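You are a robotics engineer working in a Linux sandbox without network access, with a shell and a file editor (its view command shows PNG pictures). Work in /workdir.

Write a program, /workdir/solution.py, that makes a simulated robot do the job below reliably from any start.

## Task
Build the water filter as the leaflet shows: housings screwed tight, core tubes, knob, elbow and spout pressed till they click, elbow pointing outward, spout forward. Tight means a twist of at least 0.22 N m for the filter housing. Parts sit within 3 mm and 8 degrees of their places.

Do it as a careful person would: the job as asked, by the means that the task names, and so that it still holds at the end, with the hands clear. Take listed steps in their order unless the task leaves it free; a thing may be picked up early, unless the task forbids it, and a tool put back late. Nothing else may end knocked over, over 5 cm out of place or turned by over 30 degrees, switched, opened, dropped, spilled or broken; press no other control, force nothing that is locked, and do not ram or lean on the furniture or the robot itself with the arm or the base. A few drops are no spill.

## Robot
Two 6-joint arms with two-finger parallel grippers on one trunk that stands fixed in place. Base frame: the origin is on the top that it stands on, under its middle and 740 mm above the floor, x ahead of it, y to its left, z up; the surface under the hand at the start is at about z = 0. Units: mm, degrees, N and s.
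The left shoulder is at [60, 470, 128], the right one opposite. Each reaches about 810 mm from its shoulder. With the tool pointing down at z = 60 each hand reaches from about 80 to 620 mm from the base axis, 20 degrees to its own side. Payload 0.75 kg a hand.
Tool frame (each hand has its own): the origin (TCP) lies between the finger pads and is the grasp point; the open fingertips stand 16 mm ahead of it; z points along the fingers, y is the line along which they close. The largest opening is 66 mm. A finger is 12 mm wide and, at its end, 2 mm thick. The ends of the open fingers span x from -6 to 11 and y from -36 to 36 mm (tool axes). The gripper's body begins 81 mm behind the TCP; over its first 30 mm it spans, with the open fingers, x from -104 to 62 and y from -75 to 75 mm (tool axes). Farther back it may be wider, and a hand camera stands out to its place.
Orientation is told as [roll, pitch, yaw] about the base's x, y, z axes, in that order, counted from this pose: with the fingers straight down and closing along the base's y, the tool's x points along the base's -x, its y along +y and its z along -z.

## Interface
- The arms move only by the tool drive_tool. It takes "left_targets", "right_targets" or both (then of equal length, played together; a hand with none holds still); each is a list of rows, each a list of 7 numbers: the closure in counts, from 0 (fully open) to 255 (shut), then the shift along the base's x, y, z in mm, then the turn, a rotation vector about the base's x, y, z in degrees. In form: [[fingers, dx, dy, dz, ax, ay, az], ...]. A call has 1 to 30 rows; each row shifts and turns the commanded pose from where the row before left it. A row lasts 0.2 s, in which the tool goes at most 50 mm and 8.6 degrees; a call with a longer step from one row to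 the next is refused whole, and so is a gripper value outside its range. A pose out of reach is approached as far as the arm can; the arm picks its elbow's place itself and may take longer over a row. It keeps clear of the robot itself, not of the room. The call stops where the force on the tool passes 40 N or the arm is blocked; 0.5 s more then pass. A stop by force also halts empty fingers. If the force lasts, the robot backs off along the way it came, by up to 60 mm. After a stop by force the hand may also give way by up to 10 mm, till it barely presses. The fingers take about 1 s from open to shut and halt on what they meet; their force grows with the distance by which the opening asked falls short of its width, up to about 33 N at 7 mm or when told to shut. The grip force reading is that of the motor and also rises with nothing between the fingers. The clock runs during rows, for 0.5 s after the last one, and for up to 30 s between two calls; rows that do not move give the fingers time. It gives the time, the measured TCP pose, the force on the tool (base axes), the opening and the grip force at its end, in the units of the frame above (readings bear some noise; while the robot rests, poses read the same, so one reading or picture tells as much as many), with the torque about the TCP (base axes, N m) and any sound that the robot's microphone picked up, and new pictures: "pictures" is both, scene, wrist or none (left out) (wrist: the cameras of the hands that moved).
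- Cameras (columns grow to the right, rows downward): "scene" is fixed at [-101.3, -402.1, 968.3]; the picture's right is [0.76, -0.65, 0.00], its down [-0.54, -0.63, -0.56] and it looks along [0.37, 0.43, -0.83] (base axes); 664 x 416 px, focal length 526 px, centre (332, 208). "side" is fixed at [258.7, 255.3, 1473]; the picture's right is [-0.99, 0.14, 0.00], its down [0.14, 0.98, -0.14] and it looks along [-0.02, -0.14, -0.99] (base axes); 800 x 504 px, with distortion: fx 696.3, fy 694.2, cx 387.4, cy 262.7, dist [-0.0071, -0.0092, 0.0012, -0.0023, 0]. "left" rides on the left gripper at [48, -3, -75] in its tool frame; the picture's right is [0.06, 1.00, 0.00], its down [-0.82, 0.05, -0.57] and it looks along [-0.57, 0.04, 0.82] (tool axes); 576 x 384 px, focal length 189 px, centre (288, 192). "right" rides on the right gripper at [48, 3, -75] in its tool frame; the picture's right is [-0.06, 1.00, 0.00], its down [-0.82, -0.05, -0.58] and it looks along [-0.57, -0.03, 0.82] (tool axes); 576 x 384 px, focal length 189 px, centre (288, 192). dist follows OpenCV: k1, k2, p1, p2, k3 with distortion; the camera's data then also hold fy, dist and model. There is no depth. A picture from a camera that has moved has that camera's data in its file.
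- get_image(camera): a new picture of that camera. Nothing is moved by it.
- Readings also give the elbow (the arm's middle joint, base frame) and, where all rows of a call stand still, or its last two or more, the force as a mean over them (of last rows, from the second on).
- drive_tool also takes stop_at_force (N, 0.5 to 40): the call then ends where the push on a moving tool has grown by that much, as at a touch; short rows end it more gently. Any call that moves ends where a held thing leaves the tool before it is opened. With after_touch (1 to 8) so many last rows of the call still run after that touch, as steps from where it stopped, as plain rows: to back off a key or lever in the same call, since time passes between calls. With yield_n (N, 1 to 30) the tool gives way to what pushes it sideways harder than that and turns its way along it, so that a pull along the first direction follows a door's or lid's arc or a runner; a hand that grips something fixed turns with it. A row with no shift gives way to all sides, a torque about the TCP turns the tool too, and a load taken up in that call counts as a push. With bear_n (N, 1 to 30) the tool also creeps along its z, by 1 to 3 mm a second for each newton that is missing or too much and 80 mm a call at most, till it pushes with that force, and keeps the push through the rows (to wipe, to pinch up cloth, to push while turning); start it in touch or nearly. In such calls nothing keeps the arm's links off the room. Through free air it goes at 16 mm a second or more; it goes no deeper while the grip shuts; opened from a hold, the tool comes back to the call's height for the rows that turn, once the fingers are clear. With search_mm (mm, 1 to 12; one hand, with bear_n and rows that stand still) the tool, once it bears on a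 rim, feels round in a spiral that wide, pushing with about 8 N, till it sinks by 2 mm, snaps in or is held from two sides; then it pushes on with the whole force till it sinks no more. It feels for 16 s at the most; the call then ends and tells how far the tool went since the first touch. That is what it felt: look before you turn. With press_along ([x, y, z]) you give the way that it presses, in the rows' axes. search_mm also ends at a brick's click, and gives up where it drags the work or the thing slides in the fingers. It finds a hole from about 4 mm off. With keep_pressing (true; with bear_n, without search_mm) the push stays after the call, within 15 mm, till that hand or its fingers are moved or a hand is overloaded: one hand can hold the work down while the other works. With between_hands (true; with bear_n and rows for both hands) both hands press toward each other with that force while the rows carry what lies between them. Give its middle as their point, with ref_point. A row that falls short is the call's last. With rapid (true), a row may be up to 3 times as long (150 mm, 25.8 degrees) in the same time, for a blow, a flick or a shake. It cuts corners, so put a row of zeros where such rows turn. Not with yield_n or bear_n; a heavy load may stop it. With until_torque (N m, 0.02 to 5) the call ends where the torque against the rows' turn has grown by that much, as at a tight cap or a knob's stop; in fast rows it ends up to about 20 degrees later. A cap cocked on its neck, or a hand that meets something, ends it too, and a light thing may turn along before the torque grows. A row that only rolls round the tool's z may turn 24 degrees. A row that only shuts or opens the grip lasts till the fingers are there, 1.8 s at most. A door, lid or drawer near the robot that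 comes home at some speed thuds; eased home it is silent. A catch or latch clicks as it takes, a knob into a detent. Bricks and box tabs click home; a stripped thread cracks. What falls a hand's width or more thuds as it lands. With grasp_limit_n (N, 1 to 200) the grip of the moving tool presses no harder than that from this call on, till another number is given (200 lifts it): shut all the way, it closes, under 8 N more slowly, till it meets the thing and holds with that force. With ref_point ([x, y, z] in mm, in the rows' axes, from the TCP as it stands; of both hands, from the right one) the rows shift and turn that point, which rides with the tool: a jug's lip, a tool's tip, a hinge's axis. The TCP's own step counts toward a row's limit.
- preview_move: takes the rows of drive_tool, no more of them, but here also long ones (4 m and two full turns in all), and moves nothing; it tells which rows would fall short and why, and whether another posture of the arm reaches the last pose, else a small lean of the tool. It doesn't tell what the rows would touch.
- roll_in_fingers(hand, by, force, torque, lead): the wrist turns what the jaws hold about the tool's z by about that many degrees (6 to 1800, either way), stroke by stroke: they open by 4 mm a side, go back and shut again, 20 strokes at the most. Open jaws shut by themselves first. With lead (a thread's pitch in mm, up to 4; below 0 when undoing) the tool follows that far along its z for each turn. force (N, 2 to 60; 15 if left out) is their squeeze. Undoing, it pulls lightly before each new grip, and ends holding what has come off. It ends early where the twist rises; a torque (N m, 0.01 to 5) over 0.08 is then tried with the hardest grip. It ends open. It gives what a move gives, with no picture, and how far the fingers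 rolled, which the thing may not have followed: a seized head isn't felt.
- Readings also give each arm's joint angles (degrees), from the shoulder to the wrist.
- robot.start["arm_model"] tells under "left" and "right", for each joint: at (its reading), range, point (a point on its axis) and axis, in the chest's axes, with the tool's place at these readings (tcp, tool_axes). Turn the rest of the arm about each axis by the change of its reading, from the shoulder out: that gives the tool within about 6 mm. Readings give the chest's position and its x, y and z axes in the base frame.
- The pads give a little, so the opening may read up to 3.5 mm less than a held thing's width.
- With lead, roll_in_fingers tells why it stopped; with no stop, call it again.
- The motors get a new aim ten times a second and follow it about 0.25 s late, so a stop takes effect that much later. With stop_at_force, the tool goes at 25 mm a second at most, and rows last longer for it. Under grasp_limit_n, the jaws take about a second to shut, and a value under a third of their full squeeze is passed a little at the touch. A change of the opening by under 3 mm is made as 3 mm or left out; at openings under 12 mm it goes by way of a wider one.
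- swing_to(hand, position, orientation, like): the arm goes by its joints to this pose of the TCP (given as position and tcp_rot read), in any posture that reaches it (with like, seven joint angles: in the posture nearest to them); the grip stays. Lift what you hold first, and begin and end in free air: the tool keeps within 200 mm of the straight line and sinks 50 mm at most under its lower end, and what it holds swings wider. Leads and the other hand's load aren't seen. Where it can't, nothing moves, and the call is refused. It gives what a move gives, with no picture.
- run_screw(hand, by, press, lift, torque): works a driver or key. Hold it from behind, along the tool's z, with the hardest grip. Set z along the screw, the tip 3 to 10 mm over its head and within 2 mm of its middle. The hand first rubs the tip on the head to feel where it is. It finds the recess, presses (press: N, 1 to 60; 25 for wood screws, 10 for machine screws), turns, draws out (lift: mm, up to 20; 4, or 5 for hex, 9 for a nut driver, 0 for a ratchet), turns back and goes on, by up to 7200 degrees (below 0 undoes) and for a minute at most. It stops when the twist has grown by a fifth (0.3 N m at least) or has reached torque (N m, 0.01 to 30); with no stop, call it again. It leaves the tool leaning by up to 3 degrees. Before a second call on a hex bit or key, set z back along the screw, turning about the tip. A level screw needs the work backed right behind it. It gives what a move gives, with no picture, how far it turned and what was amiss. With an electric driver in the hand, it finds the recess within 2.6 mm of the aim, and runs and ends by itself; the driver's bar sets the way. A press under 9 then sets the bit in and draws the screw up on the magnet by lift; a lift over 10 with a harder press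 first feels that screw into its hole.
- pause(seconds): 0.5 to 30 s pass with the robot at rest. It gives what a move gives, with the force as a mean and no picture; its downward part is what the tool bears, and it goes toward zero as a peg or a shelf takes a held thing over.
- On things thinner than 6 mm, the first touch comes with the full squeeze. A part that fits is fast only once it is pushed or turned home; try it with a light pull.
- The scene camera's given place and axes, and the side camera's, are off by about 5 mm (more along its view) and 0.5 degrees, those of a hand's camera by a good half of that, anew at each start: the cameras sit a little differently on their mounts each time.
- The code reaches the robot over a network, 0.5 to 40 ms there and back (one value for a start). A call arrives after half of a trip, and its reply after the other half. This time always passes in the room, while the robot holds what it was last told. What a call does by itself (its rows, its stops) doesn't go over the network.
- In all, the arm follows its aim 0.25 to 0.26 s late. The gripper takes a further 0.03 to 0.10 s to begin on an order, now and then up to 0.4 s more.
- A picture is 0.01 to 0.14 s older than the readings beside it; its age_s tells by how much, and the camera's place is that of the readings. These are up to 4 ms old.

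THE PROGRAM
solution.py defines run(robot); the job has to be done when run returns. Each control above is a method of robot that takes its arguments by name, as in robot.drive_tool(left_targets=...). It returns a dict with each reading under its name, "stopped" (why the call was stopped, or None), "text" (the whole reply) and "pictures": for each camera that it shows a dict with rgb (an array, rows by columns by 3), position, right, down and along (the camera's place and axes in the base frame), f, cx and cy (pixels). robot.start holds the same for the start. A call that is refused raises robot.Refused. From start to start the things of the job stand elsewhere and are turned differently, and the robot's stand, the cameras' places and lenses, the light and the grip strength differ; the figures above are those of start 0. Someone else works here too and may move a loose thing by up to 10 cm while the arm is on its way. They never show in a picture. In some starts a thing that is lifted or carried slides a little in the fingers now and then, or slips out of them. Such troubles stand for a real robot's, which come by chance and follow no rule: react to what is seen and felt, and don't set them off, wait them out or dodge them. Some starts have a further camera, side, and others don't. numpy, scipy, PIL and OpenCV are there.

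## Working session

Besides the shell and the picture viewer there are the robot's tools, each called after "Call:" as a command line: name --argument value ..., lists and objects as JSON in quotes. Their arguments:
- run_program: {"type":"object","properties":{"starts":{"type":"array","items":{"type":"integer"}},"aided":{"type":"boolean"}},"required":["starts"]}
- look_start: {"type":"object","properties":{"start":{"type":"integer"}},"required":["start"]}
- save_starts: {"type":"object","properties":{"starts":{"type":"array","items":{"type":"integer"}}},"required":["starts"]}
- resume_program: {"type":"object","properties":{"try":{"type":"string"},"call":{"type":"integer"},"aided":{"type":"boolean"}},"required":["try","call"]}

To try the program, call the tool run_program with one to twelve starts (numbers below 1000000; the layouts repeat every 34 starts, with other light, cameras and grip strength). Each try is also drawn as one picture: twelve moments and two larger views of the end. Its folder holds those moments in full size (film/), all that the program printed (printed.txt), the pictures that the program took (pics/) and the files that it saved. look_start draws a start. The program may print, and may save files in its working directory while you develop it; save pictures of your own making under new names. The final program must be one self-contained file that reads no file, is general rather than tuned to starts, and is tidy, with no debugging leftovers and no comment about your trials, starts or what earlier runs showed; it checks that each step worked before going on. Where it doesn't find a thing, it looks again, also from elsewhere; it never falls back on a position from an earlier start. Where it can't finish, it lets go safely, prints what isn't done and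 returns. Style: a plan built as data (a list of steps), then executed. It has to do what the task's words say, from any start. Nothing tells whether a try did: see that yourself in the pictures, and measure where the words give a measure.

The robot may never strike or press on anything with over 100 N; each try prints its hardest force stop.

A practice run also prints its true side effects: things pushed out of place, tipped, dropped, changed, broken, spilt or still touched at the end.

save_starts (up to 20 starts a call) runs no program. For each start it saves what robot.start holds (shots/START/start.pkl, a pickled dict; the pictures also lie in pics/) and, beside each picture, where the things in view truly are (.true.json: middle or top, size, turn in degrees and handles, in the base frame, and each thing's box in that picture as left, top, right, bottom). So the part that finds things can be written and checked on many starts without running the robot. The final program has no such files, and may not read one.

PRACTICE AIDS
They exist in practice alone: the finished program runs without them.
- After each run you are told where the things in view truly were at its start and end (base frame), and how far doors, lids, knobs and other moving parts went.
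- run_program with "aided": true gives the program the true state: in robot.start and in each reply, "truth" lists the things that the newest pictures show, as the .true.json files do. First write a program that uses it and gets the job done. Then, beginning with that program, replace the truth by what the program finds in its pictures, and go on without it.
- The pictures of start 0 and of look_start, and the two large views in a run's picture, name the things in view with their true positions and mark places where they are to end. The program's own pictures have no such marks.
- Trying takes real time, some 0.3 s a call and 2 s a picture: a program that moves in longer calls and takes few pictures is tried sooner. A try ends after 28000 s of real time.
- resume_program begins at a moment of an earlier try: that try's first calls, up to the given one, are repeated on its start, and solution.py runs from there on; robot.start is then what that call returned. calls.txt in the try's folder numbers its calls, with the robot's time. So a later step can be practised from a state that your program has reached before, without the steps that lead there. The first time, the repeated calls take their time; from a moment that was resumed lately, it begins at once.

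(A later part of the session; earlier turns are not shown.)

```bash
cd /workdir && sed -n 330,622p src/job.py
```

```text
            trace("base", int(agreed), count, difference(T, self.base.T))  # dbg
            if count < 30:
                return self.base.T
            if agreed > (0.4 if wide and np.linalg.norm(difference(T, self.base.T)[:3]) < 5 else 0.55) * count:
                self.move(self.base, at(*T[:2, 3]) @ spun(heading(T[:3, 0])))
                return T
        self.find_again(arm, self.base)
        raise Failure("the base was not where it had been")

    def look_and_align(self, arm, step, pressed=False):
        """From the hand's last picture: the tool pose that has the held part upright over its place, at height 0."""
        view = self.view(arm.hand, arm.reply)
        self.see_held(arm, view, pressed)
        seen, held = self.see_base(view), arm.T @ arm.carried
        facing = heading(held[:3, 0]) if arm.part.kind.round else heading(seen[:3, 0]) + step.pointing
        place = at(*apply(seen, (*step.place, step.rim)) - step.rim * EZ) @ spun(facing)
        return place @ at(*-INWARD * unit(arm.pinch * (1, 1, 0)) * bool(arm.grip.aside)) @ inv(arm.carried)

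    def fitting_turn(self, arm, step):
        return self.best_turn(arm, self.base.T @ step.pose(step.free + 3), step.top - step.free + 10)

    def enter(self, arm, step, level):
        """Lower the held part onto or into its place, feeling for it if need be."""
        tip, floor = arm.carried[:3, 3], max(step.rim - 6.5, step.free - 0.8)
        for height in sorted({step.top, step.rim}, reverse=True):
            arm.follow(arm.line(at(0, 0, height + 3.5) @ level, 10), free=height == step.top)
            arm.settle(at(0, 0, height + 3) @ level, tip, across=0.7 if height == step.rim else 1.2, tries=4)
        height = floor + arm.sink(at(0, 0, floor) @ level, tip)
        caught = min(step.inside, max(step.free + 1, step.rim - 3))
        rubs = [(2.5, floor + 1.3 if step.fasten == "click" else caught), (4.5, caught)] if np.isfinite(step.inside) else [(2.0, caught)]
        for reach, above in rubs:
            if height > above:
                arm.rub(tip, reach)
                trace("rubbed", reach, difference(arm.T, level, tip))  # dbg
                height = floor + arm.sink(at(0, 0, floor) @ level, tip)
        trace("enter", step.kind, difference(arm.T, level, tip))  # dbg
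        if height > step.inside and step.fasten != "screw":
            raise Failure(f"the {step.kind} did not go into its place")
        if step.free < floor - 1:
            arm.follow(arm.line(at(0, 0, step.free) @ level, 8), free=False)
            arm.sink(at(0, 0, step.free - 0.8) @ level, tip)

    def press(self, arm, step, level, point, least, most):
        """Press a part down, harder whenever it does not move, until it clicks or should be home. Returns its height."""
        force, height = least, difference(arm.T, level, point)[2]
        while force <= most and "snap" not in arm.heard and height > step.seat - (3.5 if step.fasten == "click" else 0):
            try:
                arm.push(at(0, 0, max(height - 1, step.seat - 1)) @ level, -force * EZ, point)
            except Interrupted:
                force = np.inf
            before, height = height, difference(arm.T, level, point)[2]
            trace("pressed", force, difference(arm.T, level, point), arm.reply[arm.hand + "_contact_force"], arm.heard)  # dbg
            force += 4 * (before - height < 1.2)
        if "snap" in arm.heard:
            self.fast.add(step.what)
        return height

    def press_held(self, arm, step, level):
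        """Press the held part home, ever harder, as long as it stays upright over its place."""
        for least, most in ((6, 6), (10, 14), (18, 26)):
            height = self.press(arm, step, level, arm.carried[:3, 3], least, most)
            if step.what in self.fast:
                return
            if most > 6 or height > step.free + 1:
                arm.play([], picture=True, still=1)
                level = self.look_and_align(arm, step, pressed=True)
                off = difference(arm.T, level, arm.carried[:3, 3])
                trace("unclicked", off)  # dbg
                if np.hypot(*off[:2]) > 2.5 or np.hypot(*off[3:5]) > 7 or off[2] > step.rim - 2:
                    raise Failure(f"the {step.kind} does not go on straight")
        if off[2] > step.free + 2.5:
            raise Failure(f"the {step.kind} does not go on")

    def install(self, arm, step):
        """Put the held part in its place and let go of it. Returns a view of it there."""
        turning = self.fitting_turn(arm, step)
        if turning is None:
            raise Failure(f"the {step.kind} sits badly in the fingers")
        arm.shunned.append(self.base.T @ step.pose(step.free) @ turning @ inv(arm.carried))
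        self.go(arm, self.base.T @ step.pose(step.top + 12) @ turning @ inv(arm.carried), picture=True)
        level = self.look_and_align(arm, step)
        self.check_reach(arm, at(0, 0, step.free + 1.5) @ level)
        self.enter(arm, step, level)
        if step.fasten == "click":
            self.press_held(arm, step, level)
        self.count_in(step, arm.part)
        self.let_go(arm)
        return self.view(arm.hand, arm.reply)

    def count_in(self, step, part):
        self.fitted[step.what], part.seat = part, step.pose(step.seat)
        part.T = self.base.T @ part.seat

    def see_fitted(self, step, view):
        """How far a part is from its seat (a nudge in the base's axes), or None if the view does not show it there."""
        part = self.fitted[step.what]
        keep("fitted", self, view.arm, part=self.parts.index(part), step=step.what)  # dbg
        base, others = self.see_base(view), self.things([part])

        def tested(guess, tilt, doubt=0.0):
            hue = 0.55 if step.kind == "ring" else 0.25
            score, T = examine([view], part.moved(base @ guess), others, (1.5, 1.5, 3, tilt, tilt, 5), (5, 3, 2, 1.5), hue)
            return score - doubt, T

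        tried = [tested(step.pose(height), 2) for height in np.arange(step.seat, min(step.rim + 1, step.seat + 30), 5)]
        if step.kind == "ring":
            tried += [tested(nudged(step.pose(step.rim - 6.5), np.r_[3 * way, 16 * np.cross(EZ, way)]), 5, 0.06) for way in TURNS[::3, :3, 0]]
        score, T = max(tried, key=lambda option: option[0])
        trace("FITTED", step.what, score, difference(inv(base) @ T, part.seat), np.array([s for s, _ in tried]))  # dbg
        if score > 0.4:
            return difference(inv(base) @ T, part.seat)
        sunk = step.seat + 2 * part.reach < step.rim
        return np.zeros(6) if sunk and hue_miss([view], part.moved(base @ part.seat), others) < 0.45 else None

    def inspect(self, step, view=None):
        """The same, with further looks where a first view is lacking or does not tell."""
        off = self.see_fitted(step, view) if view else None
        point = apply(self.base.T, (*step.place, 0))[:2]
        for look in CHECK_LOOKS:
            if off is None:
                for view in self.look_at(self.nearest_arm(point), point, *look):
                    off = self.see_fitted(step, view)
        return off

    def tamp(self, step, height, tilt):
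        """Press a part that stands in its place at some height home with the fingertips: across the way
        that they were set before, and one on the side that is tilted up. Returns a view of it."""
        part = self.fitted[step.what]
        thumb, thumbs = part.kind.thumb, Grasps(part.kind, [part.kind.thumb])
        tools, start = thumbs.tools.reshape(-1, 4, 4), self.base.T @ step.pose(height)
        spans = (step.pose(0) @ tools)[:, :3, 1]
        price = thumbs.cost.ravel() + 0.4 * np.abs(spans @ tilt) + sum(8 * (spans @ span) ** 4 for span in self.spans[-3:])
        costs = np.array([price + pose_costs(arm, start @ tools, thumb.width, 20, self.standing([part]), presses=True) for arm in self.arms])
        if not np.isfinite(costs.min()):
            raise Failure(f"no hand can press the {step.kind}")
        arm, tool = self.arms[costs.min(1).argmin()], at(0, 0, -THUMB_GAP) @ tools[costs.min(0).argmin()]
        self.spans.append(spans[costs.min(0).argmin()])
        part.T = start
        arm.open_to(thumb.width)
        self.go(arm, at(0, 0, 20) @ start @ tool, picture=True)
        seen = self.see_base(self.view(arm.hand, arm.reply))
        level = at(*apply(seen, (*step.place, height)) - height * EZ) @ spun(heading(start[:3, 0])) @ tool
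        arm.follow(arm.line(at(0, 0, height + 5) @ level, 10))
        arm.settle(at(0, 0, height + 4) @ level, FINGERTIPS, across=0.8, tries=3)
        arm.heard = ""
        arm.sink(at(0, 0, step.seat - 1) @ level, FINGERTIPS)
        self.press(arm, step, level, FINGERTIPS, 6, 30 if step.fasten == "click" else 10)
        trace("tamped", step.what, difference(arm.T, level, FINGERTIPS))  # dbg
        arm.relax()
        arm.follow(arm.line(at(0, 0, max(height, step.rim) + 30) @ level, 10), picture=True, free=False)
        return self.view(arm.hand, arm.reply)

    def screw(self, step):
        """Turn a housing down its thread, stroke by stroke, until it is tight. Returns a view of it."""
        part, options = self.fitted[step.what], []
        tools = self.base.T @ step.pose(SCREW_GRIP) @ TURNS @ pose(TOOL_DOWN)
        for arm in self.arms:
            costs, rolls = pose_costs(arm, tools, FULL_OPENING, 30, self.standing([part])), arm.kin.inverse(tools)[:, 5]
            options.append((np.minimum(costs, 50)[np.abs(rolls) < STROKE / 2].mean(), np.abs(rolls + STROKE / 2).argmin(), arm))
        _, first, arm = min(options, key=lambda option: option[0])
        trace("screw", arm.hand, [round(o[0], 2) for o in options], arm.kin.inverse(tools[first]))  # dbg
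        arm.open_to(FULL_OPENING)
        self.go(arm, at(0, 0, 36) @ tools[first], picture=True)
        seen = self.see_base(self.view(arm.hand, arm.reply))
        goal, turned = pose(tools[first][:3, :3], apply(seen, (*step.place, SCREW_GRIP))), 0.0
        arm.follow(arm.line(goal, 10))
        while step.what not in self.fast:
            if turned > MOST_TURN:
                raise Failure("the housing does not get tight")
            arm.follow(between(arm, arm.q, arm.kin.inverse(goal)))
            arm.settle(goal, across=0.9, tries=3)
            arm.fingers(0)
            if abs(arm.width - 2 * part.solids[-1].radius + 2) > 3:
                raise Failure("the fingers missed the housing")
            arm.push(arm.T, -5 * EZ, rows=2)
            if turned > LATE_TURN and arm.twist() < 0.15:
                arm.rub(np.array([0, 0, SCREW_GRIP - step.rim]), 4.0)
            turned = self.stroke(arm, step, turned)
            arm.relax()
            arm.fingers(FULL_OPENING)
        arm.follow(arm.line(at(0, 0, 45) @ arm.T, 12), picture=True)
        return self.view(arm.hand, arm.reply)

    def stroke(self, arm, step, before):
        """Turn the gripped housing on: freely at first, then in ever smaller steps. Returns its whole turn so far."""
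        start, turned = arm.q[5], before
        if turned < RUN_DOWN - 20:
            arm.roll(min(STROKE, RUN_DOWN - turned), 8, until_torque=0.3)
        while True:
            turned, twist = before + arm.q[5] - start, arm.twist()
            trace("roll", turned, twist, arm.width, arm.reply[arm.hand + "_contact_force"])  # dbg
            if twist > (TIGHT if turned > NEARLY_DOWN else MOST_TWIST):
                self.fast.add(step.what)
            if step.what in self.fast or turned > before + STROKE - 6:
                return turned
            if arm.roll(10 if twist < 0.18 else 3.5, 3):
                raise Interrupted(arm.reply["stopped"])

    def secure(self, step, view):
        """See that a part is in its place, and screw or press it home where that is still to do."""
        soft, self.spans = step.kind == "ring", []
        for attempt in range(6):
            off = self.inspect(step, view)
            laid = step.fasten == "lay" and off is not None
            if step.what in self.fast or laid and off[2] < 2.8 + 2 * (attempt and not soft) and (attempt or np.hypot(*off[:2]) < 2.6):
                return
            if off is None and (attempt > 1 or not soft):
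                self.trace_missing(step)
                if step.what in self.fast:
                    return
            height = step.free if off is None else step.seat + max(off[2], 0)
            if laid and attempt > (3 if soft else 1) and height > step.rim - 10:
                part = self.fitted.pop(step.what)
                part.T, part.seat = at(0, 0, 3) @ self.base.T @ nudged(part.seat, off), None
                break
            view = self.screw(step) if step.fasten == "screw" else self.tamp(step, height, np.zeros(3) if off is None else off[3:])
        raise Failure(f"the {step.kind} does not go home")

    def check_turn(self, step):
        """Tell if the spout, once it is fast, does not point the right way."""
        part = self.fitted[step.what]
        if part.kind.tall:
            T = self.see_turn(part)
            print("spout turn", None if T is None else round(wrap(heading(T[:3, 0]) - heading(part.T[:3, 0])), 1))  # dbg
            if T is None or angle(T[:3, 0], part.T[:3, 0]) > MOST_ASKEW:
                print(f"The {step.what} is on, but it is not seen to point the right way.")

    def trace_missing(self, step):
        """Look for a part that does not show in its place, and fail if it turns up elsewhere."""
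        part = self.fitted.pop(step.what)
        self.parts.remove(part)
        found = self.search_near(part.kind, part.T[:3, 3]) or self.search_table(part.kind)
        if found and np.linalg.norm((found.middle - part.middle)[:2]) > 6:
            raise Failure(f"the {step.kind} is not in its place")
        self.parts = [other for other in self.parts if other is not found] + [part]
        self.count_in(step, part)
        if step.fasten == "lay":
            self.fast.add(step.what)
            print(f"The {step.what} does not show clearly in its place, but it is nowhere else.")

    def raise_clear(self, arm, step):
        """After a trouble, note what a hand has lost or has to leave in its place, and raise the hand clear."""
        tip = apply(arm.T, arm.carried[:3, 3] if arm.part else FINGERTIPS)
        away = np.linalg.norm(tip[:2] - apply(self.base.T, (*step.place, 0))[:2])
        if arm.part and "snap" in arm.heard and away < 8:
            self.fast.add(step.what)
        if arm.part and (step.what in self.fast or not self.holds(arm)):
            part, arm.part = arm.part, None
            if away < 8 or step.what in self.fast:
                self.count_in(step, part)
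            else:
                self.lose(part, tip)
        arm.relax()
        if not arm.part and arm.closure == 255:
            arm.fingers(arm.width + 10)
        rise = max(step.top + 12 - tip[2], 10 if arm.part else 30) if away < 40 else 30
        if arm.T[2, 3] < 280:
            arm.follow(arm.line(at(0, 0, rise) @ arm.T, 10), free=False)

    def perform(self, step):
        """Do one step, with fresh tries after a trouble."""
        for attempt in range(TRIES):
            try:
                for arm in self.busy():
                    arm.resync()
                view, holder = None, next((arm for arm in self.arms if arm.part), None)
                if holder and (attempt % 2 == 0 or holder.sureness < 0.18 or self.fitting_turn(holder, step) is None):
                    self.put_aside(holder)
                    holder = None
                if step.what not in self.fitted:
                    view = self.install(holder or self.fetch(step), step)
                self.secure(step, view)
                self.check_turn(step)
                for arm in self.arms:
                    arm.shunned = []
                return
            except (Failure, Interrupted, self.robot.Refused) as trouble:
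                reason = str(trouble)
                trace("TROUBLE", step.what, trouble); print("TROUBLE", _T["n"], step.what, str(trouble)[:70])  # dbg
                for arm in self.busy():
                    with suppress(Interrupted, self.robot.Refused):
                        self.raise_clear(arm, step)
        raise Failure(reason)

    def leave(self):
        """Put down what is held and draw the hands back."""
        for arm in self.busy():
            for _ in range(3):
                with suppress(Failure, Interrupted, self.robot.Refused):
                    if arm.part and self.holds(arm):
                        self.put_aside(arm)
                    arm.part = None
                    self.park([arm])
```

```bash
cd /workdir && cat src/parts.py src/arm.py
```

```text
# ---------------------------------------------------------------- the filter's parts

WHITE, GREY, BLACK, CHROME = (1.44, 1.4, 1.36), (0.84, 0.84, 0.87), (0.3, 0.3, 0.32), (0.7, 0.7, 0.72)
BLUE, GREEN, RED, YELLOW = (0.32, 0.55, 1.05), (0.45, 0.9, 0.57), (1.15, 0.39, 0.36), (1.3, 1.02, 0.34)
ORANGE, WOOD, GLASS = (1.28, 0.58, 0.32), (1.05, 0.8, 0.55), (0.7, 0.81, 0.88)

BASE_TOP, BOSS_TOP, PORT_TOP, PIN_TOP, TUBE_TOP = 29.0, 44.9, 58.0, 39.5, 137.0
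BOSSES = {"sediment": (-85.0, 18.3), "carbon": (0.0, 18.3), "mineral": (85.0, 18.3)}
INLET, OUTLET, PIN = (-142.8, 18.3), (142.8, 18.3), (-142.6, -37.7)
RACK_TOP, RACK_PEG = 8.0, (45.0, 105.0)
RACK_RINGS = [(-42.4, y, 16.0) for y in (-95.0, 0.0, 95.0)]
RACK_TUBES = [(45.0, y, RACK_TOP) for y in (-110.0, -55.0, 0.0)]
RACK_PLACES = {"ring": RACK_RINGS, "tube": RACK_TUBES, "spout": [(*RACK_PEG, RACK_TOP)]}


def is_shiny(solid):
    return np.array_equal(solid.colour, CHROME)


def base_solids():
    solids = [Box((-163.6, -61.4, 3), (163.6, 61.4, BASE_TOP), WHITE)]
    for x, y in BOSSES.values():
        solids += [Tube(23.25, BASE_TOP, BOSS_TOP, WHITE, 19.45, at(x, y), inside=(0.5,) * 3, side=(1.8, 1.75, 1.7)),
                   Tube(11.1, BASE_TOP, BOSS_TOP, GREY, 5.3, at(x, y), side=(0.45,) * 3),
                   Tube(19.45, BASE_TOP, BASE_TOP + 0.2, BLACK, 0, at(x, y), edges=False)]
    for x, y in (INLET, OUTLET):
        solids += [Tube(13.3, BASE_TOP, PORT_TOP, GREY, 8.4, at(x, y)),
                   Tube(8.4, BASE_TOP, BASE_TOP + 0.2, BLACK, 0, at(x, y), edges=False)]
    for x, colour in ((0.0, BLACK), (85.0, GREEN)):
        solids.append(Box((x - 31.8, -49.6, BASE_TOP), (x + 31.8, -27.8, BASE_TOP + 0.1), colour))
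    return solids + [Tube(3, BASE_TOP, PIN_TOP, GREY, 0, at(*PIN), edges=False)]


def rack_solids():
    solids = [Box((-80.3, -139.8, 0), (80.3, 139.8, RACK_TOP), WOOD),
              Tube(12.7, RACK_TOP, 17, WOOD, 0, at(*RACK_PEG))]
    for x, y, z in RACK_RINGS:
        solids += [Box((x - 33, y + d - 3, RACK_TOP), (x + 33, y + d + 3, z), WOOD) for d in (-12, 12)]
    return solids + [Tube(11.8, RACK_TOP, 26, WOOD, 6.4, at(x, y)) for x, y, _ in RACK_TUBES]


def leaflet_solids():
    return [Box((0, -215, -4), (305, 215, 0), WHITE, pose(turn(EY, -58), (0, 0, 5))),
            Box((10, -215, 0), (170, 215, 4), WHITE, edges=False)]


def behind_leaflet(T):
    """The room under a leaflet that stands at a pose, and the wall that it stands before."""
    return [Body("leaflet's back", [Box((0, -215, -150), (305, 215, 0), WHITE, leaflet_solids()[0].frame)], T),
            Body("wall", [Box((215, -900, 0), (400, 900, 900), WHITE)], at(*T[:2, 3]))]


def cartridge_solids(colour):
    return [Tube(18.3, 0, 70, colour, 5.8)] + [Tube(18.5, z, z + 3.5, GREY, 18.3) for z in (2.5, 64)]


def spout_solids():
    bends = [(0, 0, 18), (0, 0, 96), (3, 0, 106.5), (10.5, 0, 114), (21, 0, 117), (32, 0, 117), (42, 0, 113), (46, 0, 103), (46, 0, 96)]
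    return [Tube(17.5, 0, 18, CHROME)] + [rod(a, b, 4.5, CHROME) for a, b in zip(bends, bends[1:])]


def lying(length, radius):
    return pose(turn(EY, 90), (-length / 2, 0, radius))


def upturned(length):
    return pose(turn(EX, 180), (0, 0, length))


def spout_lying(side):
    return pose(turn(EY, 97) @ turn(EZ, 90 * side), (-55, 0, 18.5))


@dataclass
class Grip:
    """A pinch across a part's axis. Tilts are those of the fingers from that axis; depth is how far the tips overlap."""
    height: float
    width: float
    depth: float
    tilts: tuple
    cost: float = 0.0
    aside: float = 0.0
    lying: bool = False


@dataclass
class Kind:
    """A sort of part: its shape about its own z, how it may rest on a top, how it is held, and where fingertips press it.
    A tall one's turn does not show from close by. Guards are room that the hand leaves free, lest it turn the part."""
    name: str
    solids: list
    rests: list
    grips: list
    thumb: Grip = None
    round: bool = True
    stands: bool = True
    tall: bool = False
    guards: tuple = ()
    grasps: object = field(default=None, repr=False)


UPRIGHT, THUMB_GAP = np.eye(4), 4.0
STEEP, ACROSS = (0, 10, -10, 20, -20, 30, -30, 40, -40, 50, -50), (30, -30, 45, -45, 60, -60, 75, -75, 90, -90)


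def across(height, width, depth, cost, tilts=ACROSS):
    return Grip(height, width, depth, tilts, cost, lying=True)


def thumb(height, opening, tilts=STEEP[:7]):
    return Grip(height + THUMB_GAP, opening, 0, tilts)


KINDS = {kind.name: kind for kind in [
    Kind("ring", [Tube(29, 0, 5, ORANGE, 23.8)], [UPRIGHT],
         [Grip(3.7, 6, 2, STEEP[:7], aside=aside) for aside in (26.4, -26.4)], thumb(5, 52, STEEP[:5])),
    Kind("tube", [Tube(4.9, 0, 108, GREY)], [lying(108, 5)],
         [Grip(66, 10, 16, (0, 10, 20, 30)), across(70, 10, 3, 3)], thumb(108, 0), stands=False),
    *[Kind(name + " cartridge", cartridge_solids(colour), [UPRIGHT, lying(70, 18.5)],
           [Grip(55, 37, 14, STEEP), across(45, 37, 10, 3)], thumb(70, 24))
      for name, colour in (("white", WHITE), ("black", BLACK), ("green", GREEN))],
    Kind("disc", [Tube(21, 0, 3.6, BLUE, 5.4), Tube(11, 3.6, 16, BLUE, 5.4)], [UPRIGHT],
         [Grip(11, 22, 5, STEEP), Grip(12, 22, 4, STEEP, 0.5)], thumb(3.6, 30)),
    Kind("housing", [Tube(28.5, 0, 15, WHITE, 24), Tube(26, 15, 106.5, GLASS), Tube(28.2, 106.5, 114.5, WHITE)],
         [lying(114.5, 28.5), UPRIGHT],
         [Grip(110, 57, 14, (0, 10, -10, 20, 30)), Grip(110, 57, 14, (-20, -30), 1.5),
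          across(72, 56, 12, 1), across(92, 56, 12, 1), across(52, 56, 12, 3, ACROSS[4:]), across(32, 56, 12, 5, ACROSS[4:])]),
    *[Kind(name, [Tube(radius, 0, 16, colour, creases=False)], [UPRIGHT, lying(16, 8)],
           [Grip(12.5, 16, 4, STEEP), across(12.5, 16, 3, 3)], thumb(16, 0, STEEP[:3]))
      for name, radius, colour in (("strainer", 7.5, YELLOW), ("valve", 7.85, RED))],
    Kind("knob", [Tube(12.95, 0, 15.4, BLACK, creases=False)], [UPRIGHT],
         [Grip(9.5, 26, 6, STEEP), Grip(11, 26, 4.5, STEEP, 0.5)], thumb(15.4, 0)),
    Kind("elbow", [Tube(17.7, 0, 12.1, WHITE), Tube(11, 12.1, 25.2, WHITE), rod((0, 0, 19.6), (33.8, 0, 19.6), 3.8, WHITE)],
         [UPRIGHT], [Grip(8, 35, 5, STEEP), Grip(9, 35, 3.5, STEEP, 0.5)], thumb(25.2, 0), round=False),
    Kind("spout", spout_solids(), [spout_lying(1), spout_lying(-1), UPRIGHT],
         [Grip(11, 34, 6, (30, 40, 50)), Grip(33, 9.5, 8, (30, 40, 50), 2.5), Grip(85, 9.5, 16, STEEP[:9], 6),
          *[across(height, 9.5, 8, 2, (45, 60, 75, 90)) for height in (40, 55, 70)],
          *[across(height, 9.5, 8, 5, (-75, -90)) for height in (45, 65)]],
         thumb(18, 22, (30, 40, 50)), round=False, tall=True, guards=(rod((46, 0, 92), (46, 0, 112), 17, CHROME),)),
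]}


class Part(Body):
    def __init__(self, kind, T=None):
        super().__init__(kind.name, kind.solids, T)
        self.kind, self.seat = kind, None


# ---------------------------------------------------------------- the arms

PAD_X, FINGERTIP, FULL_OPENING, TOUCH = 3.0, 16.0, 66.0, 6.0
STIFFNESS = np.array([90.0, 165.0, 180.0, 22.0, 55.0, 12.0])
JITTER = np.array([0.08, 0.1, 0.1, 0.12, 0.12, 0.12])
LOWEST, HIGHEST = np.array([-170, -98, 24, -110, 12, -166]), np.array([170, 66, 170, 110, 121, 166])


class Interrupted(Exception):
    """The robot ended a move early."""


def hand_spheres(opening):
    """Spheres (x, y, z, radius) in the tool frame that cover the fingers and then the hand."""
    finger = []
    for z in (15.0, 10.0, 3.0, -6.0, -18.0, -33.0, -50.0, -68.0):
        back = min(FINGERTIP - z, 66) / 66
        radius = 1.0 + 4.0 * back
        for x in np.linspace(-0.5 - 21 * back, 7.4 + 12 * back, 3):
            finger += [(x, opening / 2 + y, z, radius) for y in (radius + 5 * back ** 2, 1 + 25 * back)]
    finger = np.array(finger)
    bar = [(x, y, -92, 23) for x in (-8, 8) for y in (-60, -40, -20, 0, 20, 40, 60)]
    rest = [(54, 0, -83, 25), (-92, 0, -120, 36), (-55, 0, -125, 22), (0, 0, -130, 42), (0, 0, -165, 42), (0, 0, -200, 45)]
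    return np.vstack([finger, finger * (1, -1, 1, 1), bar, rest])


def reading(reply, hand):
    return pose(Rotation.from_euler("xyz", reply[hand + "_tcp_rot"], degrees=True).as_matrix() @ TOOL_DOWN,
                reply[hand + "_position"])


class Arm:
    """Moves one soft arm to true poses: it allows for the joints' offsets, sag and friction, and learns the latter."""

    def __init__(self, robot, hand):
        self.robot, self.hand, self.reply = robot, hand, robot.start
        self.kin = Kinematics(robot.start, hand)
        self.side = np.sign(self.kin.shoulder[1])
        self.offset, self.learnt = np.zeros(6), {1: np.zeros(6), -1: np.zeros(6)}
        self.aim = reading(robot.start, hand)
        self.mount = inv(self.aim) @ camera_pose(robot.start["pictures"][hand])
        self.closure, self.heard, self.shunned = 0.0, "", []
        self.part, self.grip, self.pinch, self.carried, self.sureness = None, None, None, None, 0.0

    @property
    def q(self):
        return self.kin.inverse(reading(self.reply, self.hand)) + self.offset

    @property
    def T(self):
        return self.kin.forward(self.q)

    @property
    def width(self):
        return self.reply[self.hand + "_width"]

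    def within(self, q, slack=0.0):
        """The nearest joint pose that is inside the ranges."""
        return np.clip(q, LOWEST + self.offset - slack, HIGHEST + self.offset + slack)

    def allows(self, q, slack=0.0):
        return np.all(q == self.within(q, slack), axis=-1)

    def body(self):
        """The moving links, as they stand."""
        q = self.q
        T, points, _ = self.kin.chain(q)
        knee = self.kin.shoulder + turn(EZ, q[0]) @ turn(EY, q[1]) @ EZ * 300
        solids = [rod(points[0], knee, 25, BLACK), rod(knee, points[2], 42, BLACK), rod(points[2], points[3], 34, BLACK),
                  Tube(44, -235, -111, BLACK, 0, T), Box((-30, -80, -111), (64, 80, -50), BLACK, T),
                  Box((-125, -28, -150), (-30, 28, -88), BLACK, T), Box((-14, -50, -50), (18, 50, 18), BLACK, T)]
        return Body(self.hand + " arm", solids, np.eye(4))

    def lag(self, q, way):
        """How far each joint's command has to lead to move it that way (+1 or -1), or to hold it (0)."""
        lever = self.kin.upper * np.sin(np.radians(q[1] + self.kin.crank)) + self.kin.fore * np.sin(np.radians(q[1] + q[2]))
        up = np.array([0.11, 0.6 - 0.0018 * lever, 0.1, 0.21, 0.17, 0.18]) + self.learnt[1]
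        down = np.array([-0.11, -0.45 - 0.0041 * lever, -0.75, -0.21, -0.3, -0.18]) + self.learnt[-1]
        return (up + down) / 2 + way * (up - down) / 2

    def learn(self, way, before):
        """Correct the friction bands from where a free move came to rest."""
        q = self.q
        lag = self.kin.inverse(self.aim) + self.offset - q
        moved = way * (q - before) > 0.15
        beyond = np.maximum(lag - self.lag(q, 1), 0) + np.minimum(lag - self.lag(q, -1), 0)
        error = np.clip(np.where(moved, lag - self.lag(q, way), beyond), -1.5, 1.5)
        gain = np.where(np.abs(error) > 0.4, 0.7, 0.35)
        for edge in (1, -1):
            share = np.where(np.where(moved, way, np.sign(beyond)) == edge, 1.0, 0.4)
            self.learnt[edge] = np.clip(self.learnt[edge] + error * gain * share, -1.2, 1.2)

    def note(self, reply):
        self.reply = reply
        self.heard += "".join(line for line in reply["text"].split("\n") if line.startswith("heard"))
        told = [l for l in reply["text"].split("\n") if not l.startswith(("left", "right", "chest", "t:", "stops so", "picture"))]  # dbg
        if told: trace("TOLD", *told)  # dbg
        if "commanded pose is now the measured one" in reply["text"]:
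            self.aim = reading(reply, self.hand)
        return reply

    def drive(self, rows, **options):
        reply = self.robot.drive_tool(**{self.hand + "_targets": rows}, **options)
        for row in rows:
            self.aim = nudged(self.aim, np.array(row[1:]))
        return self.note(reply)

    def play(self, commands, picture=False, still=0):
        """Send joint commands as rows, and then some rows that stand still."""
        rows, aim = [], self.aim
        for q in commands:
            T = self.kin.forward(self.within(q, 4) - self.offset)
            step, aim = difference(T, aim), T
            count = int(max(np.linalg.norm(step[:3]) / 48, np.linalg.norm(step[3:]) / 8.4)) + 1
            rows += [[self.closure, *(step / count).tolist()]] * count
        rows += [[self.closure] + [0.0] * 6] * still
        for first in range(0, len(rows), 30):
            some = rows[first:first + 30]
            shown = "wrist" if picture and first + 30 >= len(rows) else "none"
            reply = self.drive(some, pictures=shown)
            if reply["stopped"]:
                raise Interrupted(reply["stopped"])
            if "out of reach" in reply["text"]:
                self.aim = self.kin.forward(self.q - self.offset + self.lag(self.q, 0))
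                raise Interrupted("a pose was out of reach")

    def reaches(self, path):
        """Whether the robot would let the arm pass through some joint poses."""
        poses = [self.aim] + [self.kin.forward(q - self.offset) for q in path[::-len(path) // 30][::-1]]
        rows = [[self.closure, *difference(B, A).tolist()] for A, B in zip(poses, poses[1:])]
        return "fall short" not in self.robot.preview_move(**{self.hand + "_targets": rows})["text"]

    def swing(self, T):
        """Go by the joints to a pose as it is read."""
        angles = Rotation.from_matrix(T[:3, :3] @ TOOL_DOWN).as_euler("xyz", degrees=True)
        reply = self.robot.swing_to(hand=self.hand, position=T[:3, 3].tolist(), orientation=angles.tolist(),
                                    like=self.reply[self.hand + "_joint angles"])
        self.aim = T
        self.note(reply)

    def resync(self):
        """Command the present aim outright, since rows only add to it and their sum drifts."""
        before = self.T  # dbg
        with suppress(self.robot.Refused):
            self.swing(self.aim)
        trace("resync", self.hand, difference(self.T, before)[:3], self.learnt[1], self.learnt[-1])  # dbg

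    def follow(self, path, picture=False, free=True, start=None):
        """Pass through joint poses, taking up each joint's friction before it has to move or turn back."""
        commands, way = [], np.zeros(6)
        last = turned_at = self.q if start is None else start
        for index, q in enumerate(path):
            change = q - last
            ahead = path[min(index + 2, len(path) - 1)] - last
            new = np.where(np.abs(change) > 0.08, np.sign(change), np.where(np.abs(ahead) > 0.12, np.sign(ahead), way))
            if index == 0 or new[1] != way[1]:
                commands.append(last + self.lag(last, new))
            turned_at = np.where(new != way, last, turned_at)
            commands.append(q + self.lag(q, new))
            last, way = q, new
        self.play(commands, picture, still=int(picture))
        if free:
            self.learn(way, turned_at)

    def line(self, goal, step=20.0, start=None):
        """Joint poses along the straight way to a tool pose."""
        T = self.T if start is None else start
        change = difference(goal, T)
        count = int(max(np.linalg.norm(change[:3]) / step, np.linalg.norm(change[3:]) / 7)) + 1
        return [self.kin.inverse(nudged(T, change * k / count)) for k in range(1, count + 1)]

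    def nudge(self, goal, point, tolerance, free=True):
        """One small step toward a tool pose, with the joints that bring a point of the tool there most surely."""
        q, T = self.q, self.T
        J = np.radians(self.kin.jacobian(q))
        J = np.vstack([J[:3] + np.cross(J[3:].T, T[:3, :3] @ point).T, np.degrees(J[3:])]) / tolerance[:, None]
        wanted, options = difference(goal, T, point) / tolerance, []
        for chosen in itertools.product((0, 1), repeat=6):
            A = J * chosen
            change = np.linalg.solve(A.T @ A + 0.05 * np.eye(6), A.T @ wanted)
            options.append((np.sum((A @ change - wanted) ** 2) + 0.6 * np.sum((A * JITTER) ** 2) + 1e3 * (not any(chosen)), change))
        change = min(options, key=lambda option: option[0])[1]
        way = np.sign(change) * (np.abs(change) > 1e-6)
        self.play([q + self.lag(q, way), q + change + self.lag(q, way)])
        if free:
            self.learn(way, q)

    def settle(self, goal, point=(0, 0, 0), across=0.6, height=1.5, lean=0.8, tries=5):
        """Nudge until a point of the tool is where the goal has it. Returns the distance that is left."""
        tolerance = np.array([across, across, height, lean, lean, 2 * lean])
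        for attempt in range(tries + 1):
            error = difference(goal, self.T, point)
            trace("settle", attempt, error)  # dbg
            scaled = error / tolerance / (1 + 0.15 * attempt)
            if attempt == tries or max(np.hypot(*scaled[:2]), np.abs(scaled[2:]).max()) < 1:
                return np.linalg.norm(error[:3])
            self.nudge(goal, point, tolerance)

    def sink(self, goal, point):
        """Go down toward a tool pose in small steps, each from where the last one ended, so that no force builds up.
        Returns how far above the goal a point of the tool has come to rest."""
        above, stalls, lead = difference(self.T, goal, point)[2], 0, 0.0
        while above > 0.8 and stalls < (2 if self.reply[self.hand + "_contact_force"][2] > TOUCH else 5):
            self.nudge(at(0, 0, max(above - 3, -0.3) - lead) @ goal, point, np.array([0.6, 0.6, 0.8, 0.8, 0.8, 1.6]), free=False)
            before, above = above, difference(self.T, goal, point)[2]
            stalls = stalls + 1 if before - above < 0.6 else 0
            lead = lead + 1.5 if stalls else max(lead - (before - above), 0)
            trace("sink", difference(self.T, goal, point), self.reply[self.hand + "_contact_force"])  # dbg
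        return above

    def push(self, goal, force, point=(0, 0, 0), rows=4):
        """Lean toward a tool pose and beyond it, so that a point of the tool would press there with a force (N, base axes)."""
        start, q = self.q, self.kin.inverse(goal)
        torque = self.kin.jacobian(q).T @ np.r_[force, np.cross(goal[:3, :3] @ point, force)] / 1000
        change = q + np.degrees(torque / STIFFNESS) - start
        lead = self.lag(q, np.clip(change / 0.3, -1, 1))
        now = self.kin.inverse(self.aim) + self.offset - lead - start
        done = np.clip(now @ change / max(change @ change, 1e-6), 0, 1)
        self.play([start + lead + change * share for share in np.linspace(done, 1, rows + 1)], still=1)

    def relax(self):
        """Let the arm rest where it is, pressing on nothing."""
        with suppress(Interrupted):
            self.play([self.q + self.lag(self.q, 0)])

    def open_to(self, opening):
        """Set the opening for the rows to come."""
        self.closure = float(np.clip(255 * (1 - opening / FULL_OPENING), 0, 255))

    def fingers(self, opening, picture=False):
        self.open_to(opening)
        self.play([], picture, still=2)

    def rub(self, point, reach):
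        """Zigzag a point of the tool over a patch with the waist and the wrist, while it goes on pressing."""
        q, middle = self.q, self.kin.inverse(self.aim) + self.offset
        J = np.radians(self.kin.jacobian(q))
        levers = np.linalg.norm((J[:3] + np.cross(J[3:].T, self.T[:3, :3] @ point).T)[:2], axis=0)
        middle[0] = q[0] + self.lag(q, 0)[0]
        commands = np.tile(middle, (int(11 * reach) + 2, 1))
        commands[:-2, 0] += np.linspace(-1, 1, len(commands) - 2) * (reach / levers[0] + 0.15)
        commands[:-2, 4] += np.resize([1, 1, 0, -1, -1, 0], len(commands) - 2) * (reach / max(levers[4], 2) + 0.24 + 0.08 * levers[4])
        self.play(commands)

    def roll(self, degrees, pace, **options):
        """Turn the tool about its own z by so many degrees a row. Returns whether a torque stopped it."""
        count = int(np.ceil(abs(degrees) / pace))
        row = [self.closure, 0.0, 0.0, 0.0, *(self.aim[:3, 2] * degrees / count).tolist()]
        return bool(self.drive([row] * count, **options)["stopped"])

    def twist(self):
        """The torque with which the tool turns something about its z."""
        return -float(np.dot(self.reply[self.hand + "_wrist_torque"], self.T[:3, 2]))
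```

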